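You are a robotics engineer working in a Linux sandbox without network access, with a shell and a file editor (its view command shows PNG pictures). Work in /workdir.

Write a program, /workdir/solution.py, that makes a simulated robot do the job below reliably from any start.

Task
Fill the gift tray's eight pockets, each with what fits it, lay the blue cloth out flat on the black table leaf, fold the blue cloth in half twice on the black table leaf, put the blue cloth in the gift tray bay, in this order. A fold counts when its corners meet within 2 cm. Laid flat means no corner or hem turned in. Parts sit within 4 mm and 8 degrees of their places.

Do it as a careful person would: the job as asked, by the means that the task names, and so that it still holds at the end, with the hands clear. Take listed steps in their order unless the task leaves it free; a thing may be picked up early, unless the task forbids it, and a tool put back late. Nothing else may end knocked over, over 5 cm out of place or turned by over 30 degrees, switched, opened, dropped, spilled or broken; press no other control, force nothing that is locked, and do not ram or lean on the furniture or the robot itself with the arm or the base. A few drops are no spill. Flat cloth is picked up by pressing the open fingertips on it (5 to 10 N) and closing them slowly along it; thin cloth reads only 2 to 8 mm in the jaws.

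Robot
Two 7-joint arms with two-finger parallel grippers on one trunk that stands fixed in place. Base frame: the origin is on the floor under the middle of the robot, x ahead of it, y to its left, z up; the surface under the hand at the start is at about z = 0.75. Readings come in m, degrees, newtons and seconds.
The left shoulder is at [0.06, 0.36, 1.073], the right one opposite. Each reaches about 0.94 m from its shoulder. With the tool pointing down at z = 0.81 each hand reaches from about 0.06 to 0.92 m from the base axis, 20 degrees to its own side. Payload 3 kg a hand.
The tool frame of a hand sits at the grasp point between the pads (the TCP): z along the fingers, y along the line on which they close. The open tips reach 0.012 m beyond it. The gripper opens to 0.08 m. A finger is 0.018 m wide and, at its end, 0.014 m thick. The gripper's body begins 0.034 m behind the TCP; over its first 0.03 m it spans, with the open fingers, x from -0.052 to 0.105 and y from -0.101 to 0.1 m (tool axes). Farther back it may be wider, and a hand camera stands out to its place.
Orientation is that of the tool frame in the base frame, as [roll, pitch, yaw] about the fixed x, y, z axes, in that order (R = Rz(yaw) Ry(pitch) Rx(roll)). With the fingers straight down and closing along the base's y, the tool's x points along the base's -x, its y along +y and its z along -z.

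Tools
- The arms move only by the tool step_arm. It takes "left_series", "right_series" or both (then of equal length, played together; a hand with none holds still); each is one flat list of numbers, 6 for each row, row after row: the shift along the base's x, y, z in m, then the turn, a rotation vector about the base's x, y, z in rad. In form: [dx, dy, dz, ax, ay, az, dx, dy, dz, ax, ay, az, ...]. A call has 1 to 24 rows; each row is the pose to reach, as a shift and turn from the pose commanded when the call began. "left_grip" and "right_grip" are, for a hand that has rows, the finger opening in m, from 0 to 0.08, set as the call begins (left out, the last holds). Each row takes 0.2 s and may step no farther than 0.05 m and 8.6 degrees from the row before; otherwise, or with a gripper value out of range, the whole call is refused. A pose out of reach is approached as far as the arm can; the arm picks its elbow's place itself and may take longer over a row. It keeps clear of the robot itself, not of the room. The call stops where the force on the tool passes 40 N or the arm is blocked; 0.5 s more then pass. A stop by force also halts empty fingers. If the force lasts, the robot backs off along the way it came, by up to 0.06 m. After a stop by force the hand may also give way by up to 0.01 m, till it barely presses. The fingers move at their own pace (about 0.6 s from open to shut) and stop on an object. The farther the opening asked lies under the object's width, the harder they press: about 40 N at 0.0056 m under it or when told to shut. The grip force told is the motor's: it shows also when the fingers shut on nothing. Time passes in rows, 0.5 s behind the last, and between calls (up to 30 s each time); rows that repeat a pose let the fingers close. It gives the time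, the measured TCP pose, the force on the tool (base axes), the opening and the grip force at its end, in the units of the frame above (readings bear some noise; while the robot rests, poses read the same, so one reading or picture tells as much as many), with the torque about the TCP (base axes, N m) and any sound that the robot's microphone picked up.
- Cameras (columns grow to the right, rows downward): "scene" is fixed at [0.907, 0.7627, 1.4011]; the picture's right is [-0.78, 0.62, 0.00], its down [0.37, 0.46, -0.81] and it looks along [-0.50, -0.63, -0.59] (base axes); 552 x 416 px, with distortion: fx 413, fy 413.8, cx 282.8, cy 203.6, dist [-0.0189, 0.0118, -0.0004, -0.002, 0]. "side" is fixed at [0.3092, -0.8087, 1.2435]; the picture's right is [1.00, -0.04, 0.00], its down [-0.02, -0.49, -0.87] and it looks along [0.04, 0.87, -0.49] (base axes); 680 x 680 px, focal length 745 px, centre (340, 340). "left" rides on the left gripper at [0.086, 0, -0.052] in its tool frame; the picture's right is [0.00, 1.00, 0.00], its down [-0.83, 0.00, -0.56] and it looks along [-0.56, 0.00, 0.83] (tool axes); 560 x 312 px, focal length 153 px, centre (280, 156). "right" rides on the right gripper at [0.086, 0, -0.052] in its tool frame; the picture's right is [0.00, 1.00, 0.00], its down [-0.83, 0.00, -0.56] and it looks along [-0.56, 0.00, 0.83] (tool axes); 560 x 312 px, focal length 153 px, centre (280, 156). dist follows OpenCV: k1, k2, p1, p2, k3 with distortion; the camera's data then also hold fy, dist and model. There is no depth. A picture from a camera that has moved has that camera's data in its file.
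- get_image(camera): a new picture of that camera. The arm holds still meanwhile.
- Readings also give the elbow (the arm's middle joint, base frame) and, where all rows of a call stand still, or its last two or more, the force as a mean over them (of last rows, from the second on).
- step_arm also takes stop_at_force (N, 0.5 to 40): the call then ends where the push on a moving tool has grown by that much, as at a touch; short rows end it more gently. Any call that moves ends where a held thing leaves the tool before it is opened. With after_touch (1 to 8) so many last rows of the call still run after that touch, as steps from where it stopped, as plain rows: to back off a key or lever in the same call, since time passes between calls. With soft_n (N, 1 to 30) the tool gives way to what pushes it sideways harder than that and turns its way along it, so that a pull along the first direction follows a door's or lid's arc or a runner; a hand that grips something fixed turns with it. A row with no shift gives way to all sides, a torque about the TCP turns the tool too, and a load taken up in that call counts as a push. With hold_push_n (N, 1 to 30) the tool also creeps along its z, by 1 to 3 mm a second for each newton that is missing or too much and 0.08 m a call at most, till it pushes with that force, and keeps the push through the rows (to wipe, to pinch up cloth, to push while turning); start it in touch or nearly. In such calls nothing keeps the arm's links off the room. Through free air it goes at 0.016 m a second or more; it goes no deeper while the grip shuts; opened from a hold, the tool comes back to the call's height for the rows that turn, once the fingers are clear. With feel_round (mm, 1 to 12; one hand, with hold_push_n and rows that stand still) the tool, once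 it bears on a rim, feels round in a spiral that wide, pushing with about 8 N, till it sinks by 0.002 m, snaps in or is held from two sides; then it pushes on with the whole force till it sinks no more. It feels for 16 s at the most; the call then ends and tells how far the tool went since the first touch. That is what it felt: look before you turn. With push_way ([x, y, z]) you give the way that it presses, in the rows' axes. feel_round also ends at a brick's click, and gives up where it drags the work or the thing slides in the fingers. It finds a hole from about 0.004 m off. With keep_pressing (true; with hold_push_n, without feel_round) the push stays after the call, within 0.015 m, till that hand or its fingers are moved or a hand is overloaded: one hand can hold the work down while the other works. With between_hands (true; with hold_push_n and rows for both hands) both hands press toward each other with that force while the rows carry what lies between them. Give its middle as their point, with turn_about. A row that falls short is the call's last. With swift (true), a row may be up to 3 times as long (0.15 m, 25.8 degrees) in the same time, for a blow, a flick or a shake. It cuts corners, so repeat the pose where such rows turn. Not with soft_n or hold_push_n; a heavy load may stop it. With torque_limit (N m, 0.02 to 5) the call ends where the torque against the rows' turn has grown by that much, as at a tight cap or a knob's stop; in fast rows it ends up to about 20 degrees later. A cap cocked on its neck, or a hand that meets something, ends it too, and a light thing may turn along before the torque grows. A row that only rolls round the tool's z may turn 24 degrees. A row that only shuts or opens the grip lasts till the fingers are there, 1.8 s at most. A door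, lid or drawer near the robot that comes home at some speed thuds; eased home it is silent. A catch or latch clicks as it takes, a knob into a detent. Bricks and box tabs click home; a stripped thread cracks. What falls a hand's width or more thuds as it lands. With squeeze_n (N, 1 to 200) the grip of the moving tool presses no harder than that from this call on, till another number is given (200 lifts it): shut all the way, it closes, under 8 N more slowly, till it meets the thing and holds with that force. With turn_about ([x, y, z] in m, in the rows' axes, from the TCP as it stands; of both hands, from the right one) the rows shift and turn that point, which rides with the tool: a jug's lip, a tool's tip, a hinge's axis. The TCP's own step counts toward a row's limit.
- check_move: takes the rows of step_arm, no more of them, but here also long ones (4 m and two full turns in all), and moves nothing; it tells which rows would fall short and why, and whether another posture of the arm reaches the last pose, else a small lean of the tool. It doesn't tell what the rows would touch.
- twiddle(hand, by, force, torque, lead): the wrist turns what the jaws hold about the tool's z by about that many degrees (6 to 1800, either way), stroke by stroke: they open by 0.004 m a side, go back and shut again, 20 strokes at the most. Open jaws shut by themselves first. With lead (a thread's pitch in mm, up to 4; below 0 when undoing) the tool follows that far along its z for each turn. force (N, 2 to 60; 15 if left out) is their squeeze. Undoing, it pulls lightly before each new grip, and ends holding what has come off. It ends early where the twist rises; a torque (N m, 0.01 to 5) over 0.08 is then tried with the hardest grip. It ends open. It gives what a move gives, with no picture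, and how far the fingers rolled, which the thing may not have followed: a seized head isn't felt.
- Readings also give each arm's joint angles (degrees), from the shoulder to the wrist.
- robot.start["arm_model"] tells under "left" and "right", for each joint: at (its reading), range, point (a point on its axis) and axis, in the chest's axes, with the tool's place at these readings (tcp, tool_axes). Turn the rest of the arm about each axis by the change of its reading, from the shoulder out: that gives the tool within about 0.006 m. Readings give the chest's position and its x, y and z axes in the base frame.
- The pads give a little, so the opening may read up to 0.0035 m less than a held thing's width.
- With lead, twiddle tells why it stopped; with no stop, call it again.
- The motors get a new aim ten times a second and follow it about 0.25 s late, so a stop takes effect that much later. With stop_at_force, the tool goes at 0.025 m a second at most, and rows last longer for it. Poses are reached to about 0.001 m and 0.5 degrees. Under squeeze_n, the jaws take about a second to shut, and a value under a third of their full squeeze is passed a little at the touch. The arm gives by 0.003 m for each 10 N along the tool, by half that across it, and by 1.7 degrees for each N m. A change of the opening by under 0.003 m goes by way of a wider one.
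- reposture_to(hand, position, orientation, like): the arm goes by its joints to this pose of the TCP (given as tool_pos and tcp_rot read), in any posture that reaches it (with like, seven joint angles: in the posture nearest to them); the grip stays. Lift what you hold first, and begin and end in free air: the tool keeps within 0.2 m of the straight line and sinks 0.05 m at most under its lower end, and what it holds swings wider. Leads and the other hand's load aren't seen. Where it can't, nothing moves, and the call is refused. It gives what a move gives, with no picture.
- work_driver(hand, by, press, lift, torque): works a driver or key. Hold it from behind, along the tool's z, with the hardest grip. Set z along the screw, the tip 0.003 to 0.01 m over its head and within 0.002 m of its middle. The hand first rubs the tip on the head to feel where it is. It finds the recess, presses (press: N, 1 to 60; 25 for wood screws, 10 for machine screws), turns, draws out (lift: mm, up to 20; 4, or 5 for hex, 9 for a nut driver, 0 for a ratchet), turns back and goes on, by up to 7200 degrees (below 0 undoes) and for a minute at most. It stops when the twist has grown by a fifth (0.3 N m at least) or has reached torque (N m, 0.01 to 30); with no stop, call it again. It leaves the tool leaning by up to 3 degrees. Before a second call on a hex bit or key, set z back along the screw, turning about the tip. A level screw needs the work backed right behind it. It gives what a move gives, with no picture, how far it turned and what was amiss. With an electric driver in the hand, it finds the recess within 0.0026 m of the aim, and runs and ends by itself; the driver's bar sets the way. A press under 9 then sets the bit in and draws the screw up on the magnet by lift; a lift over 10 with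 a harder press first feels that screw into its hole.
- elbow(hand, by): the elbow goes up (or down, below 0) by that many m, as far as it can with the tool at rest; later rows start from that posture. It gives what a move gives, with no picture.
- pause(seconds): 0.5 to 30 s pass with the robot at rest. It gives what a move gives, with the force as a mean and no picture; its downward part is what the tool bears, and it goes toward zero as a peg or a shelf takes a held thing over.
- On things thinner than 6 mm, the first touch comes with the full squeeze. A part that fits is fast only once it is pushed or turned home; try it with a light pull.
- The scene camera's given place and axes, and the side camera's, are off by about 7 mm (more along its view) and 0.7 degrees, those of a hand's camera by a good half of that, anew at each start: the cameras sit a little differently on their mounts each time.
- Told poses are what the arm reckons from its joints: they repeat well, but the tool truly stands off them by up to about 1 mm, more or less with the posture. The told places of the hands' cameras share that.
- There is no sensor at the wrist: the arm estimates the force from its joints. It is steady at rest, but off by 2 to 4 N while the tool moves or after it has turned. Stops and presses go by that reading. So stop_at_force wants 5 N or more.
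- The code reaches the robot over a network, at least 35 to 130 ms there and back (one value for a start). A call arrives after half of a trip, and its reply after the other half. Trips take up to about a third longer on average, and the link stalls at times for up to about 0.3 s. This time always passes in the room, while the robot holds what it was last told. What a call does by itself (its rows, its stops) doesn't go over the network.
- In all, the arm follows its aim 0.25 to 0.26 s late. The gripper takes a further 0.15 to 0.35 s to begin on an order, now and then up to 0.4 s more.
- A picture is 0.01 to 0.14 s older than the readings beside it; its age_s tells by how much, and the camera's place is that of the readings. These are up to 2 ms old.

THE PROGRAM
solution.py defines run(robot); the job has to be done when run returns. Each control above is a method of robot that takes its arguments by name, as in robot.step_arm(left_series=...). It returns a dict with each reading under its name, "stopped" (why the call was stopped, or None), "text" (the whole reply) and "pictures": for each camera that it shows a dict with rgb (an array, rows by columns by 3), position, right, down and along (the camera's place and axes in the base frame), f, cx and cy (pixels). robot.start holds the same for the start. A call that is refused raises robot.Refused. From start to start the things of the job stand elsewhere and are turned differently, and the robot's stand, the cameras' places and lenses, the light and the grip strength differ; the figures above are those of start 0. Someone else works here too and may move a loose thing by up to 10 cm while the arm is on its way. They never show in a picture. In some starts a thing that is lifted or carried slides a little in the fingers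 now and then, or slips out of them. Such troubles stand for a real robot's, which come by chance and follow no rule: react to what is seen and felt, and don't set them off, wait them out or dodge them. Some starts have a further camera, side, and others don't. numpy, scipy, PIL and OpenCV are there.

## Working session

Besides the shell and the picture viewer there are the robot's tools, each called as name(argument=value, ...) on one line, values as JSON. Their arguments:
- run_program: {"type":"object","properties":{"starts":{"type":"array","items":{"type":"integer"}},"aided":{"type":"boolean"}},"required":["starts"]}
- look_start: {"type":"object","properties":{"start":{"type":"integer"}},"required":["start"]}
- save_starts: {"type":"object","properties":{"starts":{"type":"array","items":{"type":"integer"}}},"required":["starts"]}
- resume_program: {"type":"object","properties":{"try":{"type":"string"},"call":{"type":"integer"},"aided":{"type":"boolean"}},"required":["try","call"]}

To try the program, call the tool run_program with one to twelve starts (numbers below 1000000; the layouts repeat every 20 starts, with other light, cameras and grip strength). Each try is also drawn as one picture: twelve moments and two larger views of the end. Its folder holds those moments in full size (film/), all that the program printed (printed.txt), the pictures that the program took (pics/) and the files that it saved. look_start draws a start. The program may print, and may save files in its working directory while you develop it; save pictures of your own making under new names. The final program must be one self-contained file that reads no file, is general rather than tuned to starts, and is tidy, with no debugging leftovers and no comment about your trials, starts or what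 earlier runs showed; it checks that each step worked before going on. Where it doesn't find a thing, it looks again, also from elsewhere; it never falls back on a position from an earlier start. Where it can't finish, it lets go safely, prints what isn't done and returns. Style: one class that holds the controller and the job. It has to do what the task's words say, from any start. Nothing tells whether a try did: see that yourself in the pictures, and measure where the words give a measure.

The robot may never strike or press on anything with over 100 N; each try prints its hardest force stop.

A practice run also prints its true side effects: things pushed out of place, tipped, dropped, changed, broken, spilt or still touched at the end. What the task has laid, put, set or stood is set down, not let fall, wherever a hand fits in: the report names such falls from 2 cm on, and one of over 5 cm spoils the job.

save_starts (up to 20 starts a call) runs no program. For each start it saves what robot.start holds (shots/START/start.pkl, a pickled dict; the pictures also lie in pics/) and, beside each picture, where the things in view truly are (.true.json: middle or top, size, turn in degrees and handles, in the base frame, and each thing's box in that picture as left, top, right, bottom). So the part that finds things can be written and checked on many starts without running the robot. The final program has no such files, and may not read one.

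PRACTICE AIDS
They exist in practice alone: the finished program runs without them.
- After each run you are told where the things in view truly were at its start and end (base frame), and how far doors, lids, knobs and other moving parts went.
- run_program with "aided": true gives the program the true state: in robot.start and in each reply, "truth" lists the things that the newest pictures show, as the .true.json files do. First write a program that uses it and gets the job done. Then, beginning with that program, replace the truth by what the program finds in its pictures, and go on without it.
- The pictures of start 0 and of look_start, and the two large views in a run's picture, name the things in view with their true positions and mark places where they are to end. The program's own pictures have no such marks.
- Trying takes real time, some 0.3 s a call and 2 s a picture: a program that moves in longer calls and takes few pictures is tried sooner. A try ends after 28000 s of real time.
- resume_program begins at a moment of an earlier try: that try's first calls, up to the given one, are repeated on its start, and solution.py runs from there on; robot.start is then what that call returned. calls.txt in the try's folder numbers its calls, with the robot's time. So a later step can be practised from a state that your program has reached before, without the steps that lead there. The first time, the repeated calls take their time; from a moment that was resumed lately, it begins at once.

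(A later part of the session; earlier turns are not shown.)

```bash
cd /workdir; ls; wc -l src/*.py; cat build.py; cat ed.py
```

```text
__pycache__
build.py
cm.py
core.py
cs.py
cv.py
dev0.py
devlog.py
ed.py
exp.py
exp2.py
fs.py
hp.py
lg.py
lint.py
off.py
pics
runs
sh.py
shc.py
shots
show.py
sol_full.py
solution.py
src
start0
su.py
tmp
tools_a.py
zm.py
zoom.py
zoom2.py
   87 src/a_head.py
   55 src/b_geom.py
  115 src/c_move.py
  215 src/d_see.py
  145 src/e_find.py
  288 src/f_parts.py
  107 src/g_cloth_see.py
  361 src/h_cloth.py
   28 src/z_run.py
 1401 total
import glob,sys
src=''.join(open(f).read() for f in sorted(glob.glob('/workdir/src/*.py')))
open('/workdir/core.py','w').write(src)
import glob
def rep(a,b,n=1):
    hits=[f for f in glob.glob('/workdir/src/*.py') if a in open(f).read()]
    assert len(hits)==1,(a,hits); s=open(hits[0]).read(); assert s.count(a)==n,(a,s.count(a)); open(hits[0],'w').write(s.replace(a,b))
def method(name,text):
    import re
    for f in glob.glob('/workdir/src/*.py'):
        s=open(f).read(); m=re.search(r'^(    @staticmethod\n)?    def '+name+r'\(.*?(?=^    (?:def |@|# -)|^def |\Z)',s,re.S|re.M)
        if m:
            open(f,'w').write(s[:m.start()]+(text.strip('\n')+'\n\n' if text else '')+s[m.end():]); return
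    raise KeyError(name)
```

```bash
cd /workdir; cat src/a_head.py src/b_geom.py src/c_move.py
```

```text
"""Packs the gift tray: eight parts into their pockets, then the cloth, folded twice, into the bay.

A hand's pose is (x, y, z, yaw, lean) in m and degrees. At yaw 0 and lean 0 the fingers point
down, close along y, and the hand's camera is on the robot's side; lean turns the hand about the
line on which the fingers close. A thing's pose is (x, y, z of its foot, yaw, pitch).
"""
from contextlib import suppress
from itertools import permutations, product
from types import SimpleNamespace as Record

import cv2
import numpy as np
from scipy import ndimage
from scipy.optimize import least_squares
from scipy.spatial.transform import Rotation

HANDS = ("left", "right")
SIDE = {"left": 1, "right": -1}
OTHER = {"left": "right", "right": "left"}
TABLE = 0.75
TIP = 0.012                   # the fingertips reach this far beyond the TCP
TRAVEL = TABLE + 0.1          # TCP height at which a held part clears all that lies on the leaf
HOVER = np.array([0, 0, 0.04, 0, 0])
GRIP_DEPTH = 0.008            # how far the fingertips reach down a part's sides
LEANS = (0, 8, -8, 16, -16, 24)
LEAF = np.array([0.32, 1.28])
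CLOTH = 0.25                  # the side of the square cloth
CORNER_INSET = 0.039          # from a corner of the cloth to its pinch
TOUCH = TABLE + TIP + 0.002   # TCP height at which the fingertips touch flat cloth
SKIM = 0.02                   # room under the fingertips for cloth that is drawn along
ONE_PLY, TWO_PLIES = 0.0007, 0.0022    # the least that a pleat of cloth reads in the jaws
CLEAR = np.array([0.02, 0.04])         # from the work spot to where the cloth has room to turn
ROUNDS = 30                   # drapes and ironings before the cloth is given up
STAND = 0.17                  # x of the front of the robot's stand

# The tray in its own frame: the bay lies toward +y, the foam insert toward -y.
TRAY = np.array([0.186, 0.284])
TRAY_FLOOR, FOAM_TOP, TRAY_RIM = 0.0036, 0.013, 0.016
FOAM_X, FOAM_Y = 0.09, (-0.139, -0.021)
BAY, BAY_Y = np.array([0.176, 0.158]), 0.0585

# The parts in packing order, which keeps the fingers clear of those already packed.
# body: the coloured block or pot that is gripped; edge: its rounding; nose: what stands out from its +x end;
# turns: in how many ways it fits its pocket (0: round); jaws: the hand's yaws in the tray's frame
# that leave room for the fingers; colour: ranges of hue, saturation, and brightness over the leaf's.
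PARTS = {
    "mini driver": Record(body=(0.050, 0.016, 0.016), edge=0.0025, nose=(0.034, 0.003), turns=2,
                          pocket=(-0.042, -0.037), jaws=(0,), colour=((-10, 11), (0.38, 1), (1.2, 2.2))),
    "lens brush": Record(body=(0.046, 0.020, 0.018), edge=0.003, nose=(0.022, 0.015), turns=2,
                         pocket=(0.051, -0.037), jaws=(0,), colour=((40, 66), (0.35, 1), (1.8, 2.8))),
    "hook box": Record(body=(0.040, 0.028, 0.018), edge=0.0002, nose=None, turns=2,
                       pocket=(-0.064, -0.116), jaws=(0, 90), colour=((-60, -5), (0.08, 0.45), (1.6, 3))),
    "wax cube": Record(body=(0.024, 0.024, 0.022), edge=0.0015, nose=None, turns=4,
                       pocket=(-0.018, -0.116), jaws=(0,), colour=((88, 138), (0.25, 1), (1.1, 2))),
    "screw vial": Record(body=(0.022, 0.022, 0.026), edge=0.001, nose=None, turns=0,
                         pocket=(0.068, -0.121), jaws=(0, 90), colour=((0, 360), (0, 0.2), (1.7, 2.4))),
    "pad pot": Record(body=(0.031, 0.031, 0.020), edge=0.001, nose=None, turns=0,
                      pocket=(0.024, -0.115), jaws=(0,), colour=((20, 39), (0.35, 1), (2.3, 3.3))),
    "gel pot": Record(body=(0.040, 0.040, 0.022), edge=0.001, nose=None, turns=0,
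                      pocket=(0.062, -0.079), jaws=(90,), colour=((243, 298), (0.15, 1), (1.3, 2.2))),
    "cleaner bottle": Record(body=(0.066, 0.026, 0.026), edge=0.003, nose=(0.030, 0.02), turns=2,
                             pocket=(-0.036, -0.075), jaws=(0,), colour=((148, 184), (0.22, 1), (1.3, 2.2))),
}
CLOTH_COLOUR = ((190, 226), (0.16, 0.8), (1.2, 2))
TRAY_COLOUR = ((195, 230), (0.2, 1), (0.6, 1))
FOAM_COLOUR = ((0, 360), (0, 0.28), (1.9, 2.8))


class GiftTrayPacker:
    """Drives both arms, reads the hands' cameras and does the job."""

    def __init__(self, robot):
        self.robot = robot
        self.reading = robot.pause(seconds=0.5)
        self.ordered = {hand: self.measured(hand) for hand in HANDS}
        self.pose = {hand: np.r_[self.ordered[hand][0], 0, 0] for hand in HANDS}
        self.mount = {hand: np.zeros(6) for hand in HANDS}
        self.leaf = None
        self.tray = None
        self.spot = None
        self.cloth_at = None
        self.chance = np.random.default_rng(0)
        self.seen = {}
        self.failed = {name: [] for name in PARTS}
        self.moved = []
        self.packed = set()

    # ------------------------------------------------------------------ geometry

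    @staticmethod
    def wrap(angle, about=0.0, period=360.0):
        return (angle - about + period / 2) % period - period / 2 + about

    @staticmethod
    def heading(yaw):
        return np.array([np.cos(np.radians(yaw)), np.sin(np.radians(yaw))])

    @staticmethod
    def bearing(vector):
        return np.degrees(np.arctan2(vector[1], vector[0]))

    @staticmethod
    def axes(pose):
        """The rotation matrix of a thing's pose."""
        (cy, cp), (sy, sp) = np.cos(np.radians(pose[3:5])), np.sin(np.radians(pose[3:5]))
        return np.array([[cy * cp, -sy, cy * sp], [sy * cp, cy, sy * sp], [-sp, 0, cp]])

    def tool_turn(self, pose):
        return Rotation.from_matrix(self.axes(pose) * [-1, 1, -1])

    def to_base(self, pose, points):
        return np.asarray(points) @ self.axes(pose).T + pose[:3]

    def to_own(self, pose, points):
        return (np.asarray(points) - pose[:3]) @ self.axes(pose)

    @staticmethod
    def at_height(pose, z):
        return np.r_[pose[:2], z, pose[3:]]

    @staticmethod
    def box(xs, ys, zs):
        return np.array(list(product(xs, ys, zs)))

    @staticmethod
    def shoulder(hand):
        return np.array([0.06, 0.36 * SIDE[hand], 1.073])

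    def hand_pose(self, hand, point, yaw, lean=0.0):
        """The pose with its yaw brought into the range of the wrist."""
        outward = self.bearing(np.asarray(point[:2]) - self.shoulder(hand)[:2])
        return np.r_[point, self.wrap(yaw, outward - 45 * SIDE[hand]), lean]

    def strain(self, hand, pose):
        """0 where the arm is at ease, growing toward 1 at the end of its reach or wrist turn, or beside the other arm."""
        way = pose[:3] - self.shoulder(hand)
        own = way @ self.axes(pose)
        wrist = np.hypot(np.hypot(*own[:2]) - 0.088, own[2] + 0.207)
        twist = abs(pose[3] - self.bearing(way) + 45 * SIDE[hand])
        room = np.linalg.norm((self.to_base(pose, (0, 0, 0.207)) - self.shoulder(OTHER[hand]))[:2])
        return max(0, (0.235 - wrist) / 0.045, (wrist - 0.66) / 0.035, (twist + abs(pose[4]) - 140) / 22, (0.27 - room) / 0.04)

    # ------------------------------------------------------------------ motion

    def measured(self, hand):
        return (np.array(self.reading[hand + "_tool_pos"]),
                Rotation.from_euler("xyz", self.reading[hand + "_tcp_rot"], degrees=True))

    def gap(self, hand):
        return self.reading[hand + "_finger_gap"]

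    def empty(self, hand):
        return self.gap(hand) < 0.008

    def move(self, ways, step=0.045, grip=None, rest=0, **options):
        """Takes each hand through its list of poses, all together. Tells whether they arrived."""
        for _ in range(12):
            rows = {hand: [self.pose[hand]] for hand in ways}
            for goals in zip(*ways.values()):
                spans = [goal - rows[hand][-1] for hand, goal in zip(ways, goals)]
                count = max(max(np.linalg.norm(s[:3]) / step, np.linalg.norm(s[3:]) / 7, 1) for s in spans)
                for hand, goal in zip(ways, goals):
                    rows[hand] += list(np.linspace(rows[hand][-1], goal, int(np.ceil(count - 1e-6)) + 1)[1:])
            rows, rest = {hand: poses[1:] + poses[-1:] * rest for hand, poses in rows.items()}, 0
            if not self.send({hand: poses[:24] for hand, poses in rows.items()}, grip, options):
                return False
            ways = {hand: poses[24:] for hand, poses in rows.items()}
            if not any(ways.values()):
                misses = np.array([self.pose[hand] - poses[-1] for hand, poses in rows.items()])
                return bool((np.abs(misses) < (0.006, 0.006, 0.1 if "hold_push_n" in options else 0.006, 4, 4)).all())
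        return False

    def send(self, rows, grip, options):
        """One call of step_arm; keeps track of the pose that the robot counts the next rows from."""
        call, ends = dict(options), {}
        for hand, poses in rows.items():
            place, turn = self.ordered[hand]
            shifts = [np.r_[p[:3] - place, (self.tool_turn(p) * turn.inv()).as_rotvec()] for p in poses]
            call[hand + "_series"] = np.ravel(shifts).tolist()
            ends[hand] = np.array(poses[-1])
            if grip is not None:
                call[hand + "_grip"] = float(grip)
        self.reading = self.robot.step_arm(**call)
        stopped = bool(self.reading["stopped"])
        for hand, end in ends.items():
            place, turn = self.measured(hand)
            if (self.tool_turn(end) * turn.inv()).magnitude() > 0.025:
                yaw, lean, _ = Rotation.from_matrix(turn.as_matrix() * [-1, 1, -1]).as_euler("ZYX", degrees=True)
                end[3:] = self.wrap(yaw, end[3]), lean
            if stopped or "hold_push_n" in options or np.linalg.norm(place - end[:3]) > 0.003:
                end[:3] = place
            self.pose[hand], self.ordered[hand] = end, (end[:3].copy(), self.tool_turn(end))
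        return not stopped

    def go(self, hand, *poses, **options):
        return self.move({hand: poses or [self.pose[hand]]}, **options)

    def travel(self, goals, **options):
        """Up, across around the shoulder, and down to each hand's goal."""
        ways = {}
        for hand, goal in goals.items():
            start, end = (self.at_height(p, max(p[2], TRAVEL)) for p in (self.pose[hand], goal))
            middle = (start + end) / 2
            if np.linalg.norm(end[:2] - start[:2]) > 0.15:
                middle[:2] = self.in_reach(hand, middle[:2])
            ways[hand] = [start, middle, end, goal]
        return self.move(ways, **options)

    def lower(self, hand, goal, **options):
        """Goes down to the goal; an arm that is cramped near its shoulder swings its elbow aside for it."""
        if self.go(hand, goal, **options):
            return True
        if self.reading["stopped"]:
            return False
        self.reading = self.robot.elbow(hand=hand, by=-0.08)
        return self.go(hand, goal, **options)

    def settle(self, hand, goal):
        """Goes to the pose and takes out what error the joints tell."""
        if not self.lower(hand, goal, step=0.015, rest=1):
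            return False
        for _ in range(3):
            place, turn = self.measured(hand)
            error = np.r_[goal[:2] - place[:2], 0, (self.tool_turn(goal) * turn.inv()).as_rotvec(degrees=True)[2], 0]
            if np.linalg.norm(error[:2]) < 0.0004 and abs(error[3]) < 0.25:
                break
            self.go(hand, self.pose[hand] + 0.6 * np.clip(error, -1, 1), step=0.015)
        return True

    def in_reach(self, hand, spot):
        way = spot - self.shoulder(hand)[:2]
        return spot + way * (np.clip(np.linalg.norm(way), 0.32, 0.74) / np.linalg.norm(way) - 1)

    def lookout(self, hand, spot, height, yaw=0.0):
        """A pose from which the camera sees the spot on the table from about that height."""
        point = self.in_reach(hand, np.asarray(spot[:2]) + 0.063 * self.heading(yaw))
        return self.hand_pose(hand, np.r_[point, TABLE + height - 0.078], yaw, 20)

    def straighten(self, hand):
        """Brings the elbow back over the arm if it has drifted aside."""
        joints, pose = self.reading[hand + "_joint angles"], self.pose[hand]
        if abs(joints[2]) > 25:
            outward = self.bearing(pose[:3] - self.shoulder(hand))
            like = [-SIDE[hand] * outward, 0, 0, joints[3], 0, joints[5], SIDE[hand] * (pose[3] - outward)]
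            with suppress(self.robot.Refused):
                self.reading = self.robot.reposture_to(hand=hand, position=pose[:3].tolist(), like=[float(a) for a in like],
                                                       orientation=self.tool_turn(pose).as_euler("xyz", degrees=True).tolist())

    def park(self, hand):
        """Puts the hand aside, with its elbow up."""
        goal = np.array([0.38, 0.58 * SIDE[hand], TABLE + 0.28, 0, 0])
        if np.abs(self.pose[hand] - goal).max() > 0.01 and self.travel({hand: goal}):
            self.straighten(hand)

    def make_room(self, hand):
        self.park(OTHER[hand])
```

```bash
cd /workdir; cat src/h_cloth.py src/z_run.py
```

```text
    # ------------------------------------------------------------------ holding the cloth

    def level(self, hands, z, **options):
        return self.move({hand: [self.at_height(self.pose[hand], z)] for hand in hands}, **options)

    def stay(self, hands, **options):
        return self.move({hand: [self.pose[hand]] for hand in hands}, **options)

    def press(self, poses, opening, push):
        """Sets the fingertips on the cloth at these poses and presses them down."""
        if not self.travel({hand: self.at_height(pose, TOUCH + 0.05) for hand, pose in poses.items()}, grip=opening):
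            return False
        self.level(poses, TOUCH + 0.006, step=0.005, stop_at_force=10)
        for _ in range(3):
            self.stay(poses, rest=3, hold_push_n=push)
            if all(abs(self.reading[hand + "_force"][2] - push) < 3 for hand in poses):
                break
        return all(np.linalg.norm((self.pose[hand] - pose)[:3]) < 0.02 for hand, pose in poses.items())

    def pinch(self, poses, opening=0.04, thickness=ONE_PLY):
        """Pinches the cloth up at these poses. If a hand has less than that in its jaws, all let go again."""
        if self.press(poses, opening, 7):
            self.stay(poses, rest=1, hold_push_n=7, grip=0, squeeze_n=7.5)
            self.stay(poses, rest=1, hold_push_n=4, grip=0, squeeze_n=30)
            if self.has_cloth(poses, thickness):
                return True
            self.smooth_out(poses, opening)
        self.level(poses, TRAVEL, step=0.02)
        return False

    def has_cloth(self, hands, thickness=ONE_PLY):
        return all(thickness < self.gap(hand) < 0.014 for hand in hands)

    def let_go(self, hands):
        """Eases the fingers apart, and opens them wider once their tips are off the cloth."""
        self.stay(hands, grip=0.016)
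        self.move({hand: [self.pose[hand] + HOVER / 4] for hand in hands}, grip=0.045, rest=2)
        self.level(hands, TRAVEL, step=0.02)
        return True

    def press_crease(self, hold):
        """Lets go of a crease, tips it over ahead with the finger behind it, and presses it flat."""
        self.stay(hold.hands, grip=0.02)
        start, ahead = hold.station, self.heading(hold.station[3] - 90)
        self.carry(hold, *(np.r_[start[:2] + far * ahead, TOUCH + z, start[3]] for far, z in ((0.02, 0.013), (0.03, 0.006))), step=0.008)
        self.stay(hold.hands, rest=3, hold_push_n=7)
        self.level(hold.hands, TRAVEL, step=0.02)
        return True

    def smooth_out(self, hands, opening=0.042, draw=0.0):
        """Lets go by opening the fingers while they press, which undoes the pleat, and draws the cloth ahead."""
        self.stay(hands, rest=2, hold_push_n=5)
        self.stay(hands, rest=1, hold_push_n=5, grip=opening)
        if draw:
            self.move({hand: [self.pose[hand] + [draw, 0, 0, 0, 0]] for hand in hands}, step=0.006, hold_push_n=5)
        self.level(hands, TRAVEL, step=0.02)
        return True

    def abreast(self, hold, station):
        """The poses of the holding hands, back to back about a station (x, y, z, bearing from right to left)."""
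        bearing = station[3]
        return {hand: np.r_[station[:2] + SIDE[hand] * hold.span / 2 * self.heading(bearing), station[2],
                            (bearing - 180, hold.lean) if hand == "left" else (bearing, 0)] for hand in hold.hands}

    def carry(self, hold, *stations, step=0.02, **options):
        """Takes the hands through these stations. Tells whether they got there with the cloth."""
        way = []
        for station in stations:
            turns = int(abs(station[3] - hold.station[3]) / 7) + 2
            way += [self.abreast(hold, at) for at in np.linspace(hold.station, station, turns)[1:]]
            hold.station = np.array(station)
        return (self.move({hand: [poses[hand] for poses in way] for hand in hold.hands}, step=step, **options)
                and self.has_cloth(hold.hands))

    def lift(self, hold):
        x, y, z, bearing = hold.station
        return self.carry(hold, (x, y, max(z, TOUCH + hold.hang - 0.02), bearing), step=0.015)

    def slope(self, hold, end, bearing):
        """The stations of a landing that begins gently, so that the hanging cloth comes to trail behind the hands."""
        steps = ((0.22, hold.hang + 0.035), (0.21, hold.hang + 0.012), (0.13, hold.hang - 0.01), (0.09, hold.hang - 0.03),
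                 (0.03, SKIM), (0, hold.low))
        return [np.r_[end - back * self.heading(bearing - 90), TOUCH + z, bearing] for back, z in steps]

    def swing_down(self, hold, *slopes):
        """Lifts the cloth and lands it along the first of these slopes that the arms can follow at ease."""
        stations = min(slopes, key=lambda slope: round(max(self.strain(hand, pose) for station in slope
                                                           for hand, pose in self.abreast(hold, station).items()), 1))
        self.lift(hold)
        self.carry(hold, self.at_height(hold.station, stations[0][2] + 0.03), stations[0] + [0, 0, 0.03, 0], rest=4)
        return self.has_cloth(hold.hands) and self.carry(hold, *stations)

    def draw_on(self, hold, end):
        """Lowers the hanging cloth in front of the leaf and draws it on over the edge, which irons it."""
        edge, shoulder, skim = self.leaf[0] - LEAF[0] / 2, self.shoulder("left"), TOUCH + SKIM
        x = edge - np.clip((edge - STAND) / 4, 0.02, 0.035)
        y = min(end[1], shoulder[1] - 0.11 + hold.lean / 500 - np.sqrt(max(0, 0.27 ** 2 - (x - shoulder[0]) ** 2)))
        z = skim + 0.05 * (x < STAND + 0.05)
        return (self.lift(hold) and self.carry(hold, (x, y, TOUCH + hold.hang + 0.03, 90), rest=2)
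                and self.carry(hold, (x, y, z, 90), (edge, y, z, 90), (edge + 0.045, (y + end[1]) / 2, skim, 90),
                               (end[0] - 0.05, end[1], skim, 90), (*end, TOUCH + hold.low, 90)))

    def put_back(self):
        """Sets the cloth down on the leaf if a hand still holds it."""
        hands = [hand for hand in HANDS if self.has_cloth([hand])]
        if not hands:
            return
        self.level(HANDS, TABLE + 0.37, step=0.03)
        back = self.spot[0] - np.mean([self.pose[hand][0] for hand in hands])
        self.move({hand: [self.pose[hand] + [back, 0, 0, 0, 0]] for hand in HANDS}, step=0.03)
        hand = hands[-1]
        self.stay(set(HANDS) - {hand}, grip=0.04)
        self.make_room(hand)
        way = [np.r_[self.spot + [0, 0.07 + y * SIDE[hand]], z, -45 * SIDE[hand], 0]
               for y, z in ((-0.17, TABLE + 0.37), (-0.17, TABLE + 0.33), (0.15, TOUCH + SKIM), (0.18, TOUCH + 0.006))]
        if self.go(hand, *way, step=0.025) or self.pose[hand][0] > self.leaf[0] - 0.1:
            self.go(hand, self.at_height(self.pose[hand], TOUCH + 0.006), stop_at_force=10)
            self.smooth_out([hand])

    # ------------------------------------------------------------------ laying the cloth flat

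    def choose_hem(self, cloth, ironed):
        """The two tips that most likely end one hem, for the left and the right hand. A side that is ironed lies best."""
        choices = []
        for right, left in permutations(cloth.tips, 2):
            length = (left.index - right.index) % len(cloth.outline) * 0.001
            chord = left.place - right.place
            span = chord + CORNER_INSET * (self.heading(left.inward) - self.heading(right.inward))
            cost = min(right.doubt, 4) + min(left.doubt, 4) + self.chance.uniform(0, 0.8)
            cost += np.interp(length, (0.26, 0.3, 0.5), (0, 2.5, 6))
            cost += np.interp(np.linalg.norm(chord), (0.27, 0.31), (0, 6))
            cost += np.interp(np.linalg.norm(span), (0.08, 0.11, 0.125, 0.17), (12, 8, 1.5, 0))
            cost -= sum(8 * ((left.place + right.place) / 2 - cloth.middle) @ self.heading(side) for side in ironed[:1])
            choices.append((cost, left, right))
        return min(choices, key=lambda choice: choice[0])[1:]

    def slide(self, cloth, *way):
        """Presses on the cloth and takes it along a way of (place of its middle, turn). Returns its shape afterward."""
        depth = ndimage.distance_transform_edt(cloth.mask) - 500 * np.linalg.norm(cloth.spots - cloth.middle, axis=2)
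        pivot = cloth.spots.reshape(-1, 2)[depth.argmax()]
        hand = "left" if pivot[1] > 0.12 and self.strain("left", np.r_[pivot, TRAVEL, -45, 0]) < 0.3 else "right"
        turn = way[-1][1]
        yaw = self.wrap(-turn, self.bearing(self.spot - self.shoulder(hand)[:2]) - 45 * SIDE[hand] - turn / 2, 180)
        self.make_room(hand)
        if self.press({hand: np.r_[pivot, TOUCH, yaw, 0]}, np.clip(cloth.size[0] - 0.09, 0.03, 0.08), 6):
            self.go(hand, *(np.r_[self.to_base(np.r_[place, self.pose[hand][2], to, 0], np.r_[pivot - cloth.middle, 0]), yaw + to, 0]
                            for place, to in way), step=0.01, hold_push_n=7)
        self.level([hand], TRAVEL, step=0.02)
        self.cloth_at = self.pose[hand][:2]
        return self.see_cloth()

    def arrange(self, cloth, tips):
        """Turns and slides the cloth till the two tips lie abreast on the far side of the work spot. Returns them, or None."""
        goal = self.spot + [CLOTH / 2 - 0.025, 0]
        for _ in range(4):
            left, right = (tip.place for tip in tips)
            turn, middle = self.wrap(90 - self.bearing(left - right)), (left + right) / 2
            if abs(turn) < 25 and np.linalg.norm(middle - goal) < 0.08 and max(left[0], right[0]) < goal[0] + 0.035:
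                return tips
            turned = self.axes(np.r_[0, 0, 0, turn, 0])[:2, :2]
            way = [(self.spot + CLEAR, 0), (self.spot + CLEAR, turn)] if abs(turn) > 25 else []
            before, cloth = cloth, self.slide(cloth, *way, (goal - turned @ (middle - cloth.middle), turn))
            tips = [self.find_tip(cloth, cloth.middle + turned @ (tip.place - before.middle), tip.inward + turn) for tip in tips]
        return None

    def iron(self, cloth):
        """Slides the near side of the cloth out over the leaf's edge and back, which draws it flat."""
        turn = self.wrap(-cloth.yaw, 0, 90)
        out = np.array([self.leaf[0] - LEAF[0] / 2 + 0.035, self.spot[1]])
        return self.slide(cloth, (self.spot, turn), (out, turn), (out, turn), (out, turn), (self.spot + [0.01, 0], turn))

    def take_hem(self, cloth, tips, opening):
        """Pinches both tips, deeper and wider each time that a hand stays empty. Returns the hold, or None."""
        for more in (0, 0.005, 0.012):
            tips = self.arrange(cloth, tips)
            if not tips:
                break
            left, right = (tip.place + (CORNER_INSET + more) * self.heading(tip.inward) for tip in tips)
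            station = np.r_[(left + right) / 2, TOUCH, min(self.bearing(left - right), 110)]
            hold = Record(hands=HANDS, span=max(np.linalg.norm(left - right), 0.135), lean=0, hang=CLOTH, low=SKIM, station=station)
            if self.take_crease(hold, opening + more / 2, ONE_PLY):
                return hold
            cloth = self.see_cloth()
            tips = [self.find_tip(cloth, tip.place, tip.inward) for tip in tips]
        return None

    def drape(self, cloth, tips, opening):
        """Lifts the cloth by two tips, draws it taut between them and lays it out on the work spot.
        Opposite corners, which stay slack, are no use."""
        hold = self.take_hem(cloth, tips, opening)
        if not (hold and self.lift(hold) and self.carry(hold, np.r_[self.spot, hold.station[2] + 0.04, 90])):
            return False
        hold.span = CLOTH
        slack = self.carry(hold, hold.station, step=0.004, stop_at_force=6)
        if slack and max(tip.doubt for tip in tips) < 3:
            return False
        hold.span = self.pose["left"][1] - self.pose["right"][1] - 0.008
        end, self.cloth_at = self.spot + [0.085, 0], self.spot
        return (self.draw_on(hold, end) and self.carry(hold, np.r_[end, TOUCH + 0.002, 90], step=0.006)
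                and self.smooth_out(HANDS, draw=0.02))

    def worst_side(self, cloth, ironed):
        """The way that the side of a nearly flat cloth faces where the most is missing, sparing those ironed already."""
        gaps = cloth.spots[~cloth.mask & (self.outside(cloth.spots, cloth.centre, cloth.size, cloth.yaw) < 0)] - cloth.centre
        missing = {}
        for side, size in zip(cloth.yaw + np.arange(0, 360, 90), np.tile(cloth.size, 2)):
            area = (gaps @ self.heading(side) > size / 2 - 0.04).sum() * 1e-6 + max(0, CLOTH + 0.003 - size) * CLOTH / 2
            missing[side] = area / 4 ** sum(abs(self.wrap(side - done)) < 45 for done in ironed)
        return max(missing, key=missing.get)

    def lay_flat(self):
        """Drapes the cloth by one hem after another, then irons what is still turned in. Returns its shape.
        Cloth that stays doubled is pinched narrowly, which takes the top ply alone."""
        cloth, ironed, stalled = self.see_cloth(), [], 0
        for _ in range(ROUNDS):
            if self.is_flat(cloth):
                return cloth
            if len(ironed) < 4 and self.is_spread(cloth):
                turn = self.wrap(180 - self.worst_side(cloth, ironed))
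                if abs(turn) > 45:
                    cloth = self.slide(cloth, (self.spot + CLEAR, 0), (self.spot + CLEAR, turn))
                ironed = [side + turn for side in ironed] + [180]
                if self.is_spread(cloth):
                    cloth = self.iron(cloth)
            else:
                area = cloth.area
                if not self.drape(cloth, self.choose_hem(cloth, ironed), 0.028 if stalled % 3 else 0.04):
                    self.put_back()
                cloth, ironed = self.see_cloth(), [180]
                stalled = stalled + 1 if cloth.area < min(1.1 * area, 0.6 * CLOTH ** 2) else 0
        raise RuntimeError("the cloth does not lie flat")

    # ------------------------------------------------------------------ folding and packing the cloth

    def take_crease(self, hold, opening, thickness):
        """Pinches a pleat up at the hold's station; the hands line up apart before they close in."""
        above = self.at_height(hold.station, TRAVEL)
        if len(hold.hands) > 1 and hold.span < 0.18:
            self.travel(self.abreast(Record(**{**vars(hold), "span": 0.24}), above), grip=opening)
            self.move({hand: [pose] for hand, pose in self.abreast(hold, above).items()}, step=0.015)
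        return self.pinch(self.abreast(hold, hold.station), opening, thickness)

    def fold_once(self, cloth):
        """Lifts the flat cloth by its middle line and lays it down doubled, aslant for the next fold."""
        corners = np.array([self.find_tip(cloth, place, self.bearing(cloth.middle - place)).place for place in self.corners(cloth, 0)])
        bearing = self.bearing((-1, 1, 1, -1) @ corners)
        hold = Record(hands=HANDS, span=CLOTH - 0.045, lean=0, hang=0.11, low=0.012, station=np.r_[corners.mean(0), TOUCH, bearing])
        slopes = [self.slope(hold, self.spot + [0.03, y], 135) for y in (0.08, 0.06, 0.04, 0.02)]
        return self.take_crease(hold, 0.033, ONE_PLY) and self.swing_down(hold, *slopes) and self.press_crease(hold)

    def fold_again(self, strip):
        """Lifts both plies of the strip by its middle and lays it down doubled, with the new crease ahead."""
        corners = self.corners(strip, -45)
        bearing = self.bearing(corners[0] - corners[3]) + 90
        middle = corners[::3].mean(0) + 0.06 * self.heading(bearing)
        hold = Record(hands=HANDS, span=0.102, lean=-16, hang=0.1, low=0.008, station=np.r_[middle, TOUCH, bearing])
        done = self.take_crease(hold, 0.062, TWO_PLIES) and self.land(hold) and self.let_go(HANDS)
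        if not any(self.has_cloth([hand]) for hand in HANDS):
            hold.span = 0.24
            self.carry(hold, self.at_height(hold.station, TRAVEL))
        return done

    def land(self, hold):
        end = np.array([max(self.spot[0] + 0.06, STAND + 0.27), self.spot[1] - 0.05])
        if self.leaf[0] - LEAF[0] / 2 > STAND + 0.07:
            return self.draw_on(hold, end)
        return self.swing_down(hold, self.slope(hold, end, 90))

    def fold(self):
        """Lays the cloth flat and folds it twice, afresh if a fold comes out crooked. Returns its shape."""
        for _ in range(5):
            cloth = self.lay_flat()
            for step, was, wanted in ((self.fold_once, self.is_flat, self.is_strip), (self.fold_again, self.is_strip, self.is_square)):
                for _ in range(3):
                    if was(cloth):
                        if not step(cloth):
                            self.put_back()
                        cloth = self.see_cloth()
                if not wanted(cloth):
                    break
            else:
                return cloth
        raise RuntimeError("the folds came out crooked")

    def take_folded(self, cloth, push):
        """Grips the folded cloth by its last crease, which lies ahead. One finger sweeps in over the leaf while the one
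        on the cloth pushes it ahead by no more than that, so that the plies keep their places. Returns the hold, or None."""
        right, left = self.corners(cloth, 0)[:2]
        bearing = self.bearing(left - right)
        ahead = self.heading(bearing - 90)
        root = (left + right) / 2 - (0.033 - push / 2) * ahead
        if self.press({"right": np.r_[root + (0.025 - push) * ahead, TOUCH, bearing, 0]}, 0.05, 7):
            for share in (0.8, 0.6, 0.4, 0.2, 0):
                self.go("right", np.r_[root + share * (0.025 - push) * ahead, self.pose["right"][2:]],
                        hold_push_n=7, grip=share * 0.05, squeeze_n=200)
            self.stay(["right"], rest=1, hold_push_n=4, grip=0)
            if self.has_cloth(["right"], TWO_PLIES):
                return Record(hands=["right"], span=0, lean=0, station=np.r_[root, TOUCH, bearing])
        self.let_go(["right"])
        return None

    def tow(self, hold):
        """Draws the folded cloth along the leaf and over the rim into the bay. It never hangs, so no ply drops out."""
        way = self.wrap(self.tray[3], -90, 90)
        middle = self.to_base(self.tray, (0, BAY_Y, 0))[:2]
        rim = ((self.tray_corners() - middle) @ self.heading(way)).min()
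        steps = ((rim - 0.08, 0.015), (rim - 0.025, 0.055), (-0.04, 0.06), (0.043, TRAY_FLOOR + 0.005))
        return self.carry(hold, hold.station + [0, 0, 0.008, 0],
                          *(np.r_[middle + far * self.heading(way), TOUCH + z, way + 90] for far, z in steps), step=0.012)

    def tray_corners(self):
        return self.to_base(self.tray, self.box(*np.outer(TRAY / 2, (-1, 1)), (0,)))[:, :2]

    def choose_spot(self):
        """The spot on the leaf for the work on the cloth: before the robot, and clear of the tray."""
        self.spot = self.cloth_at = np.array([self.leaf[0] - 0.02, max(0, self.tray_corners()[:, 1].max() + CLOTH / 2 + 0.04)])

    def see_bay(self):
        """Looks down on the tray. Returns spots round the bay, in the tray's frame, and how bright blue they are."""
        self.make_room("right")
        for _ in range(3):
            self.travel({"right": self.lookout("right", self.to_base(self.tray, (0, BAY_Y / 2, 0)), 0.24)}, grip=0.08, rest=1)
            view = self.look("right")
            pose = self.spot_tray(view, self.tray)
            if pose is not None and self.fit_tray([view], pose, reaches=(2,))[1] > 0.5:
                self.tray = pose
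                own = self.grid((0, BAY_Y), BAY + 0.16, 0.002)
                spots = self.to_base(pose, np.dstack([own, np.zeros(own.shape[:2])]))[..., :2]
                blue = view.rgb[..., 1] * (self.likeness(view, CLOTH_COLOUR) + self.likeness(view, TRAY_COLOUR) > 0.5)
                return own, self.chart(view, blue, spots, TABLE + TRAY_FLOOR + 0.004)
            self.find_tray()
        raise RuntimeError("the gift tray's bay was not found")

    def pack_cloth(self):
        """Folds the cloth and lays it in the bay, sliding it in if it lies over the rim."""
        self.choose_spot()
        own, shades = self.see_bay()
        beyond = self.outside(own, np.array([0, BAY_Y]), BAY)
        bare, cloth = np.median(shades[beyond < -0.01]), None
        for push in (0, 0.005, 0.01, 0.014, 0.014):
            if cloth is None or not self.is_square(cloth):
                cloth = self.fold()
            hold = self.take_folded(cloth, push)
            if hold and self.tow(hold):
                self.let_go(hold.hands)
            self.put_back()
            for _ in range(3):
                covered = ndimage.binary_opening(self.see_bay()[1] > 1.3 * bare, iterations=2)
                inside = own[covered & (beyond < 0.004)]
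                if len(inside) * 0.002 ** 2 < CLOTH ** 2 / 10:
                    break
                if len(inside) > 0.98 * covered.sum():
                    return
                start, end = (self.hand_pose("right", np.r_[self.to_base(self.tray, np.r_[spot, 0])[:2], TOUCH + TRAY_FLOOR], 45)
                              for spot in (inside.mean(0), inside.mean(0) + [0, BAY_Y] - own[covered].mean(0)))
                if self.press({"right": start}, 0.02, 5):
                    self.go("right", end, step=0.005, hold_push_n=5)
                self.level(["right"], TRAVEL)
            cloth = self.see_cloth()
        raise RuntimeError("the cloth could not be laid in the bay")

    # ------------------------------------------------------------------ the job

    def stand_clear(self):
        """Sets down whatever is still held and takes the hands aside."""
        self.put_back()
        for hand in HANDS:
            if self.reading[hand + "_finger_force"] > 5 and not self.empty(hand):
                self.level([hand], TOUCH, step=0.01, stop_at_force=8)
                self.go(hand, grip=self.gap(hand) + 0.01)
            self.park(hand)

    def run(self):
        steps = [("filling the pockets", (self.find_leaf_and_tray, self.calibrate_right, self.fill_pockets)),
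                 ("laying the cloth flat, folding it and putting it in the bay", (self.pack_cloth,)),
                 ("the last look at the pockets", (self.fill_pockets,))]
        try:
            while steps:
                for action in steps[0][1]:
                    action()
                print("Done:", steps.pop(0)[0])
        except (RuntimeError, self.robot.Refused) as trouble:
            print(f"Not done: {'; '.join(name for name, _ in steps)} ({trouble})")
        with suppress(self.robot.Refused):
            self.stand_clear()


def run(robot):
    GiftTrayPacker(robot).run()
```

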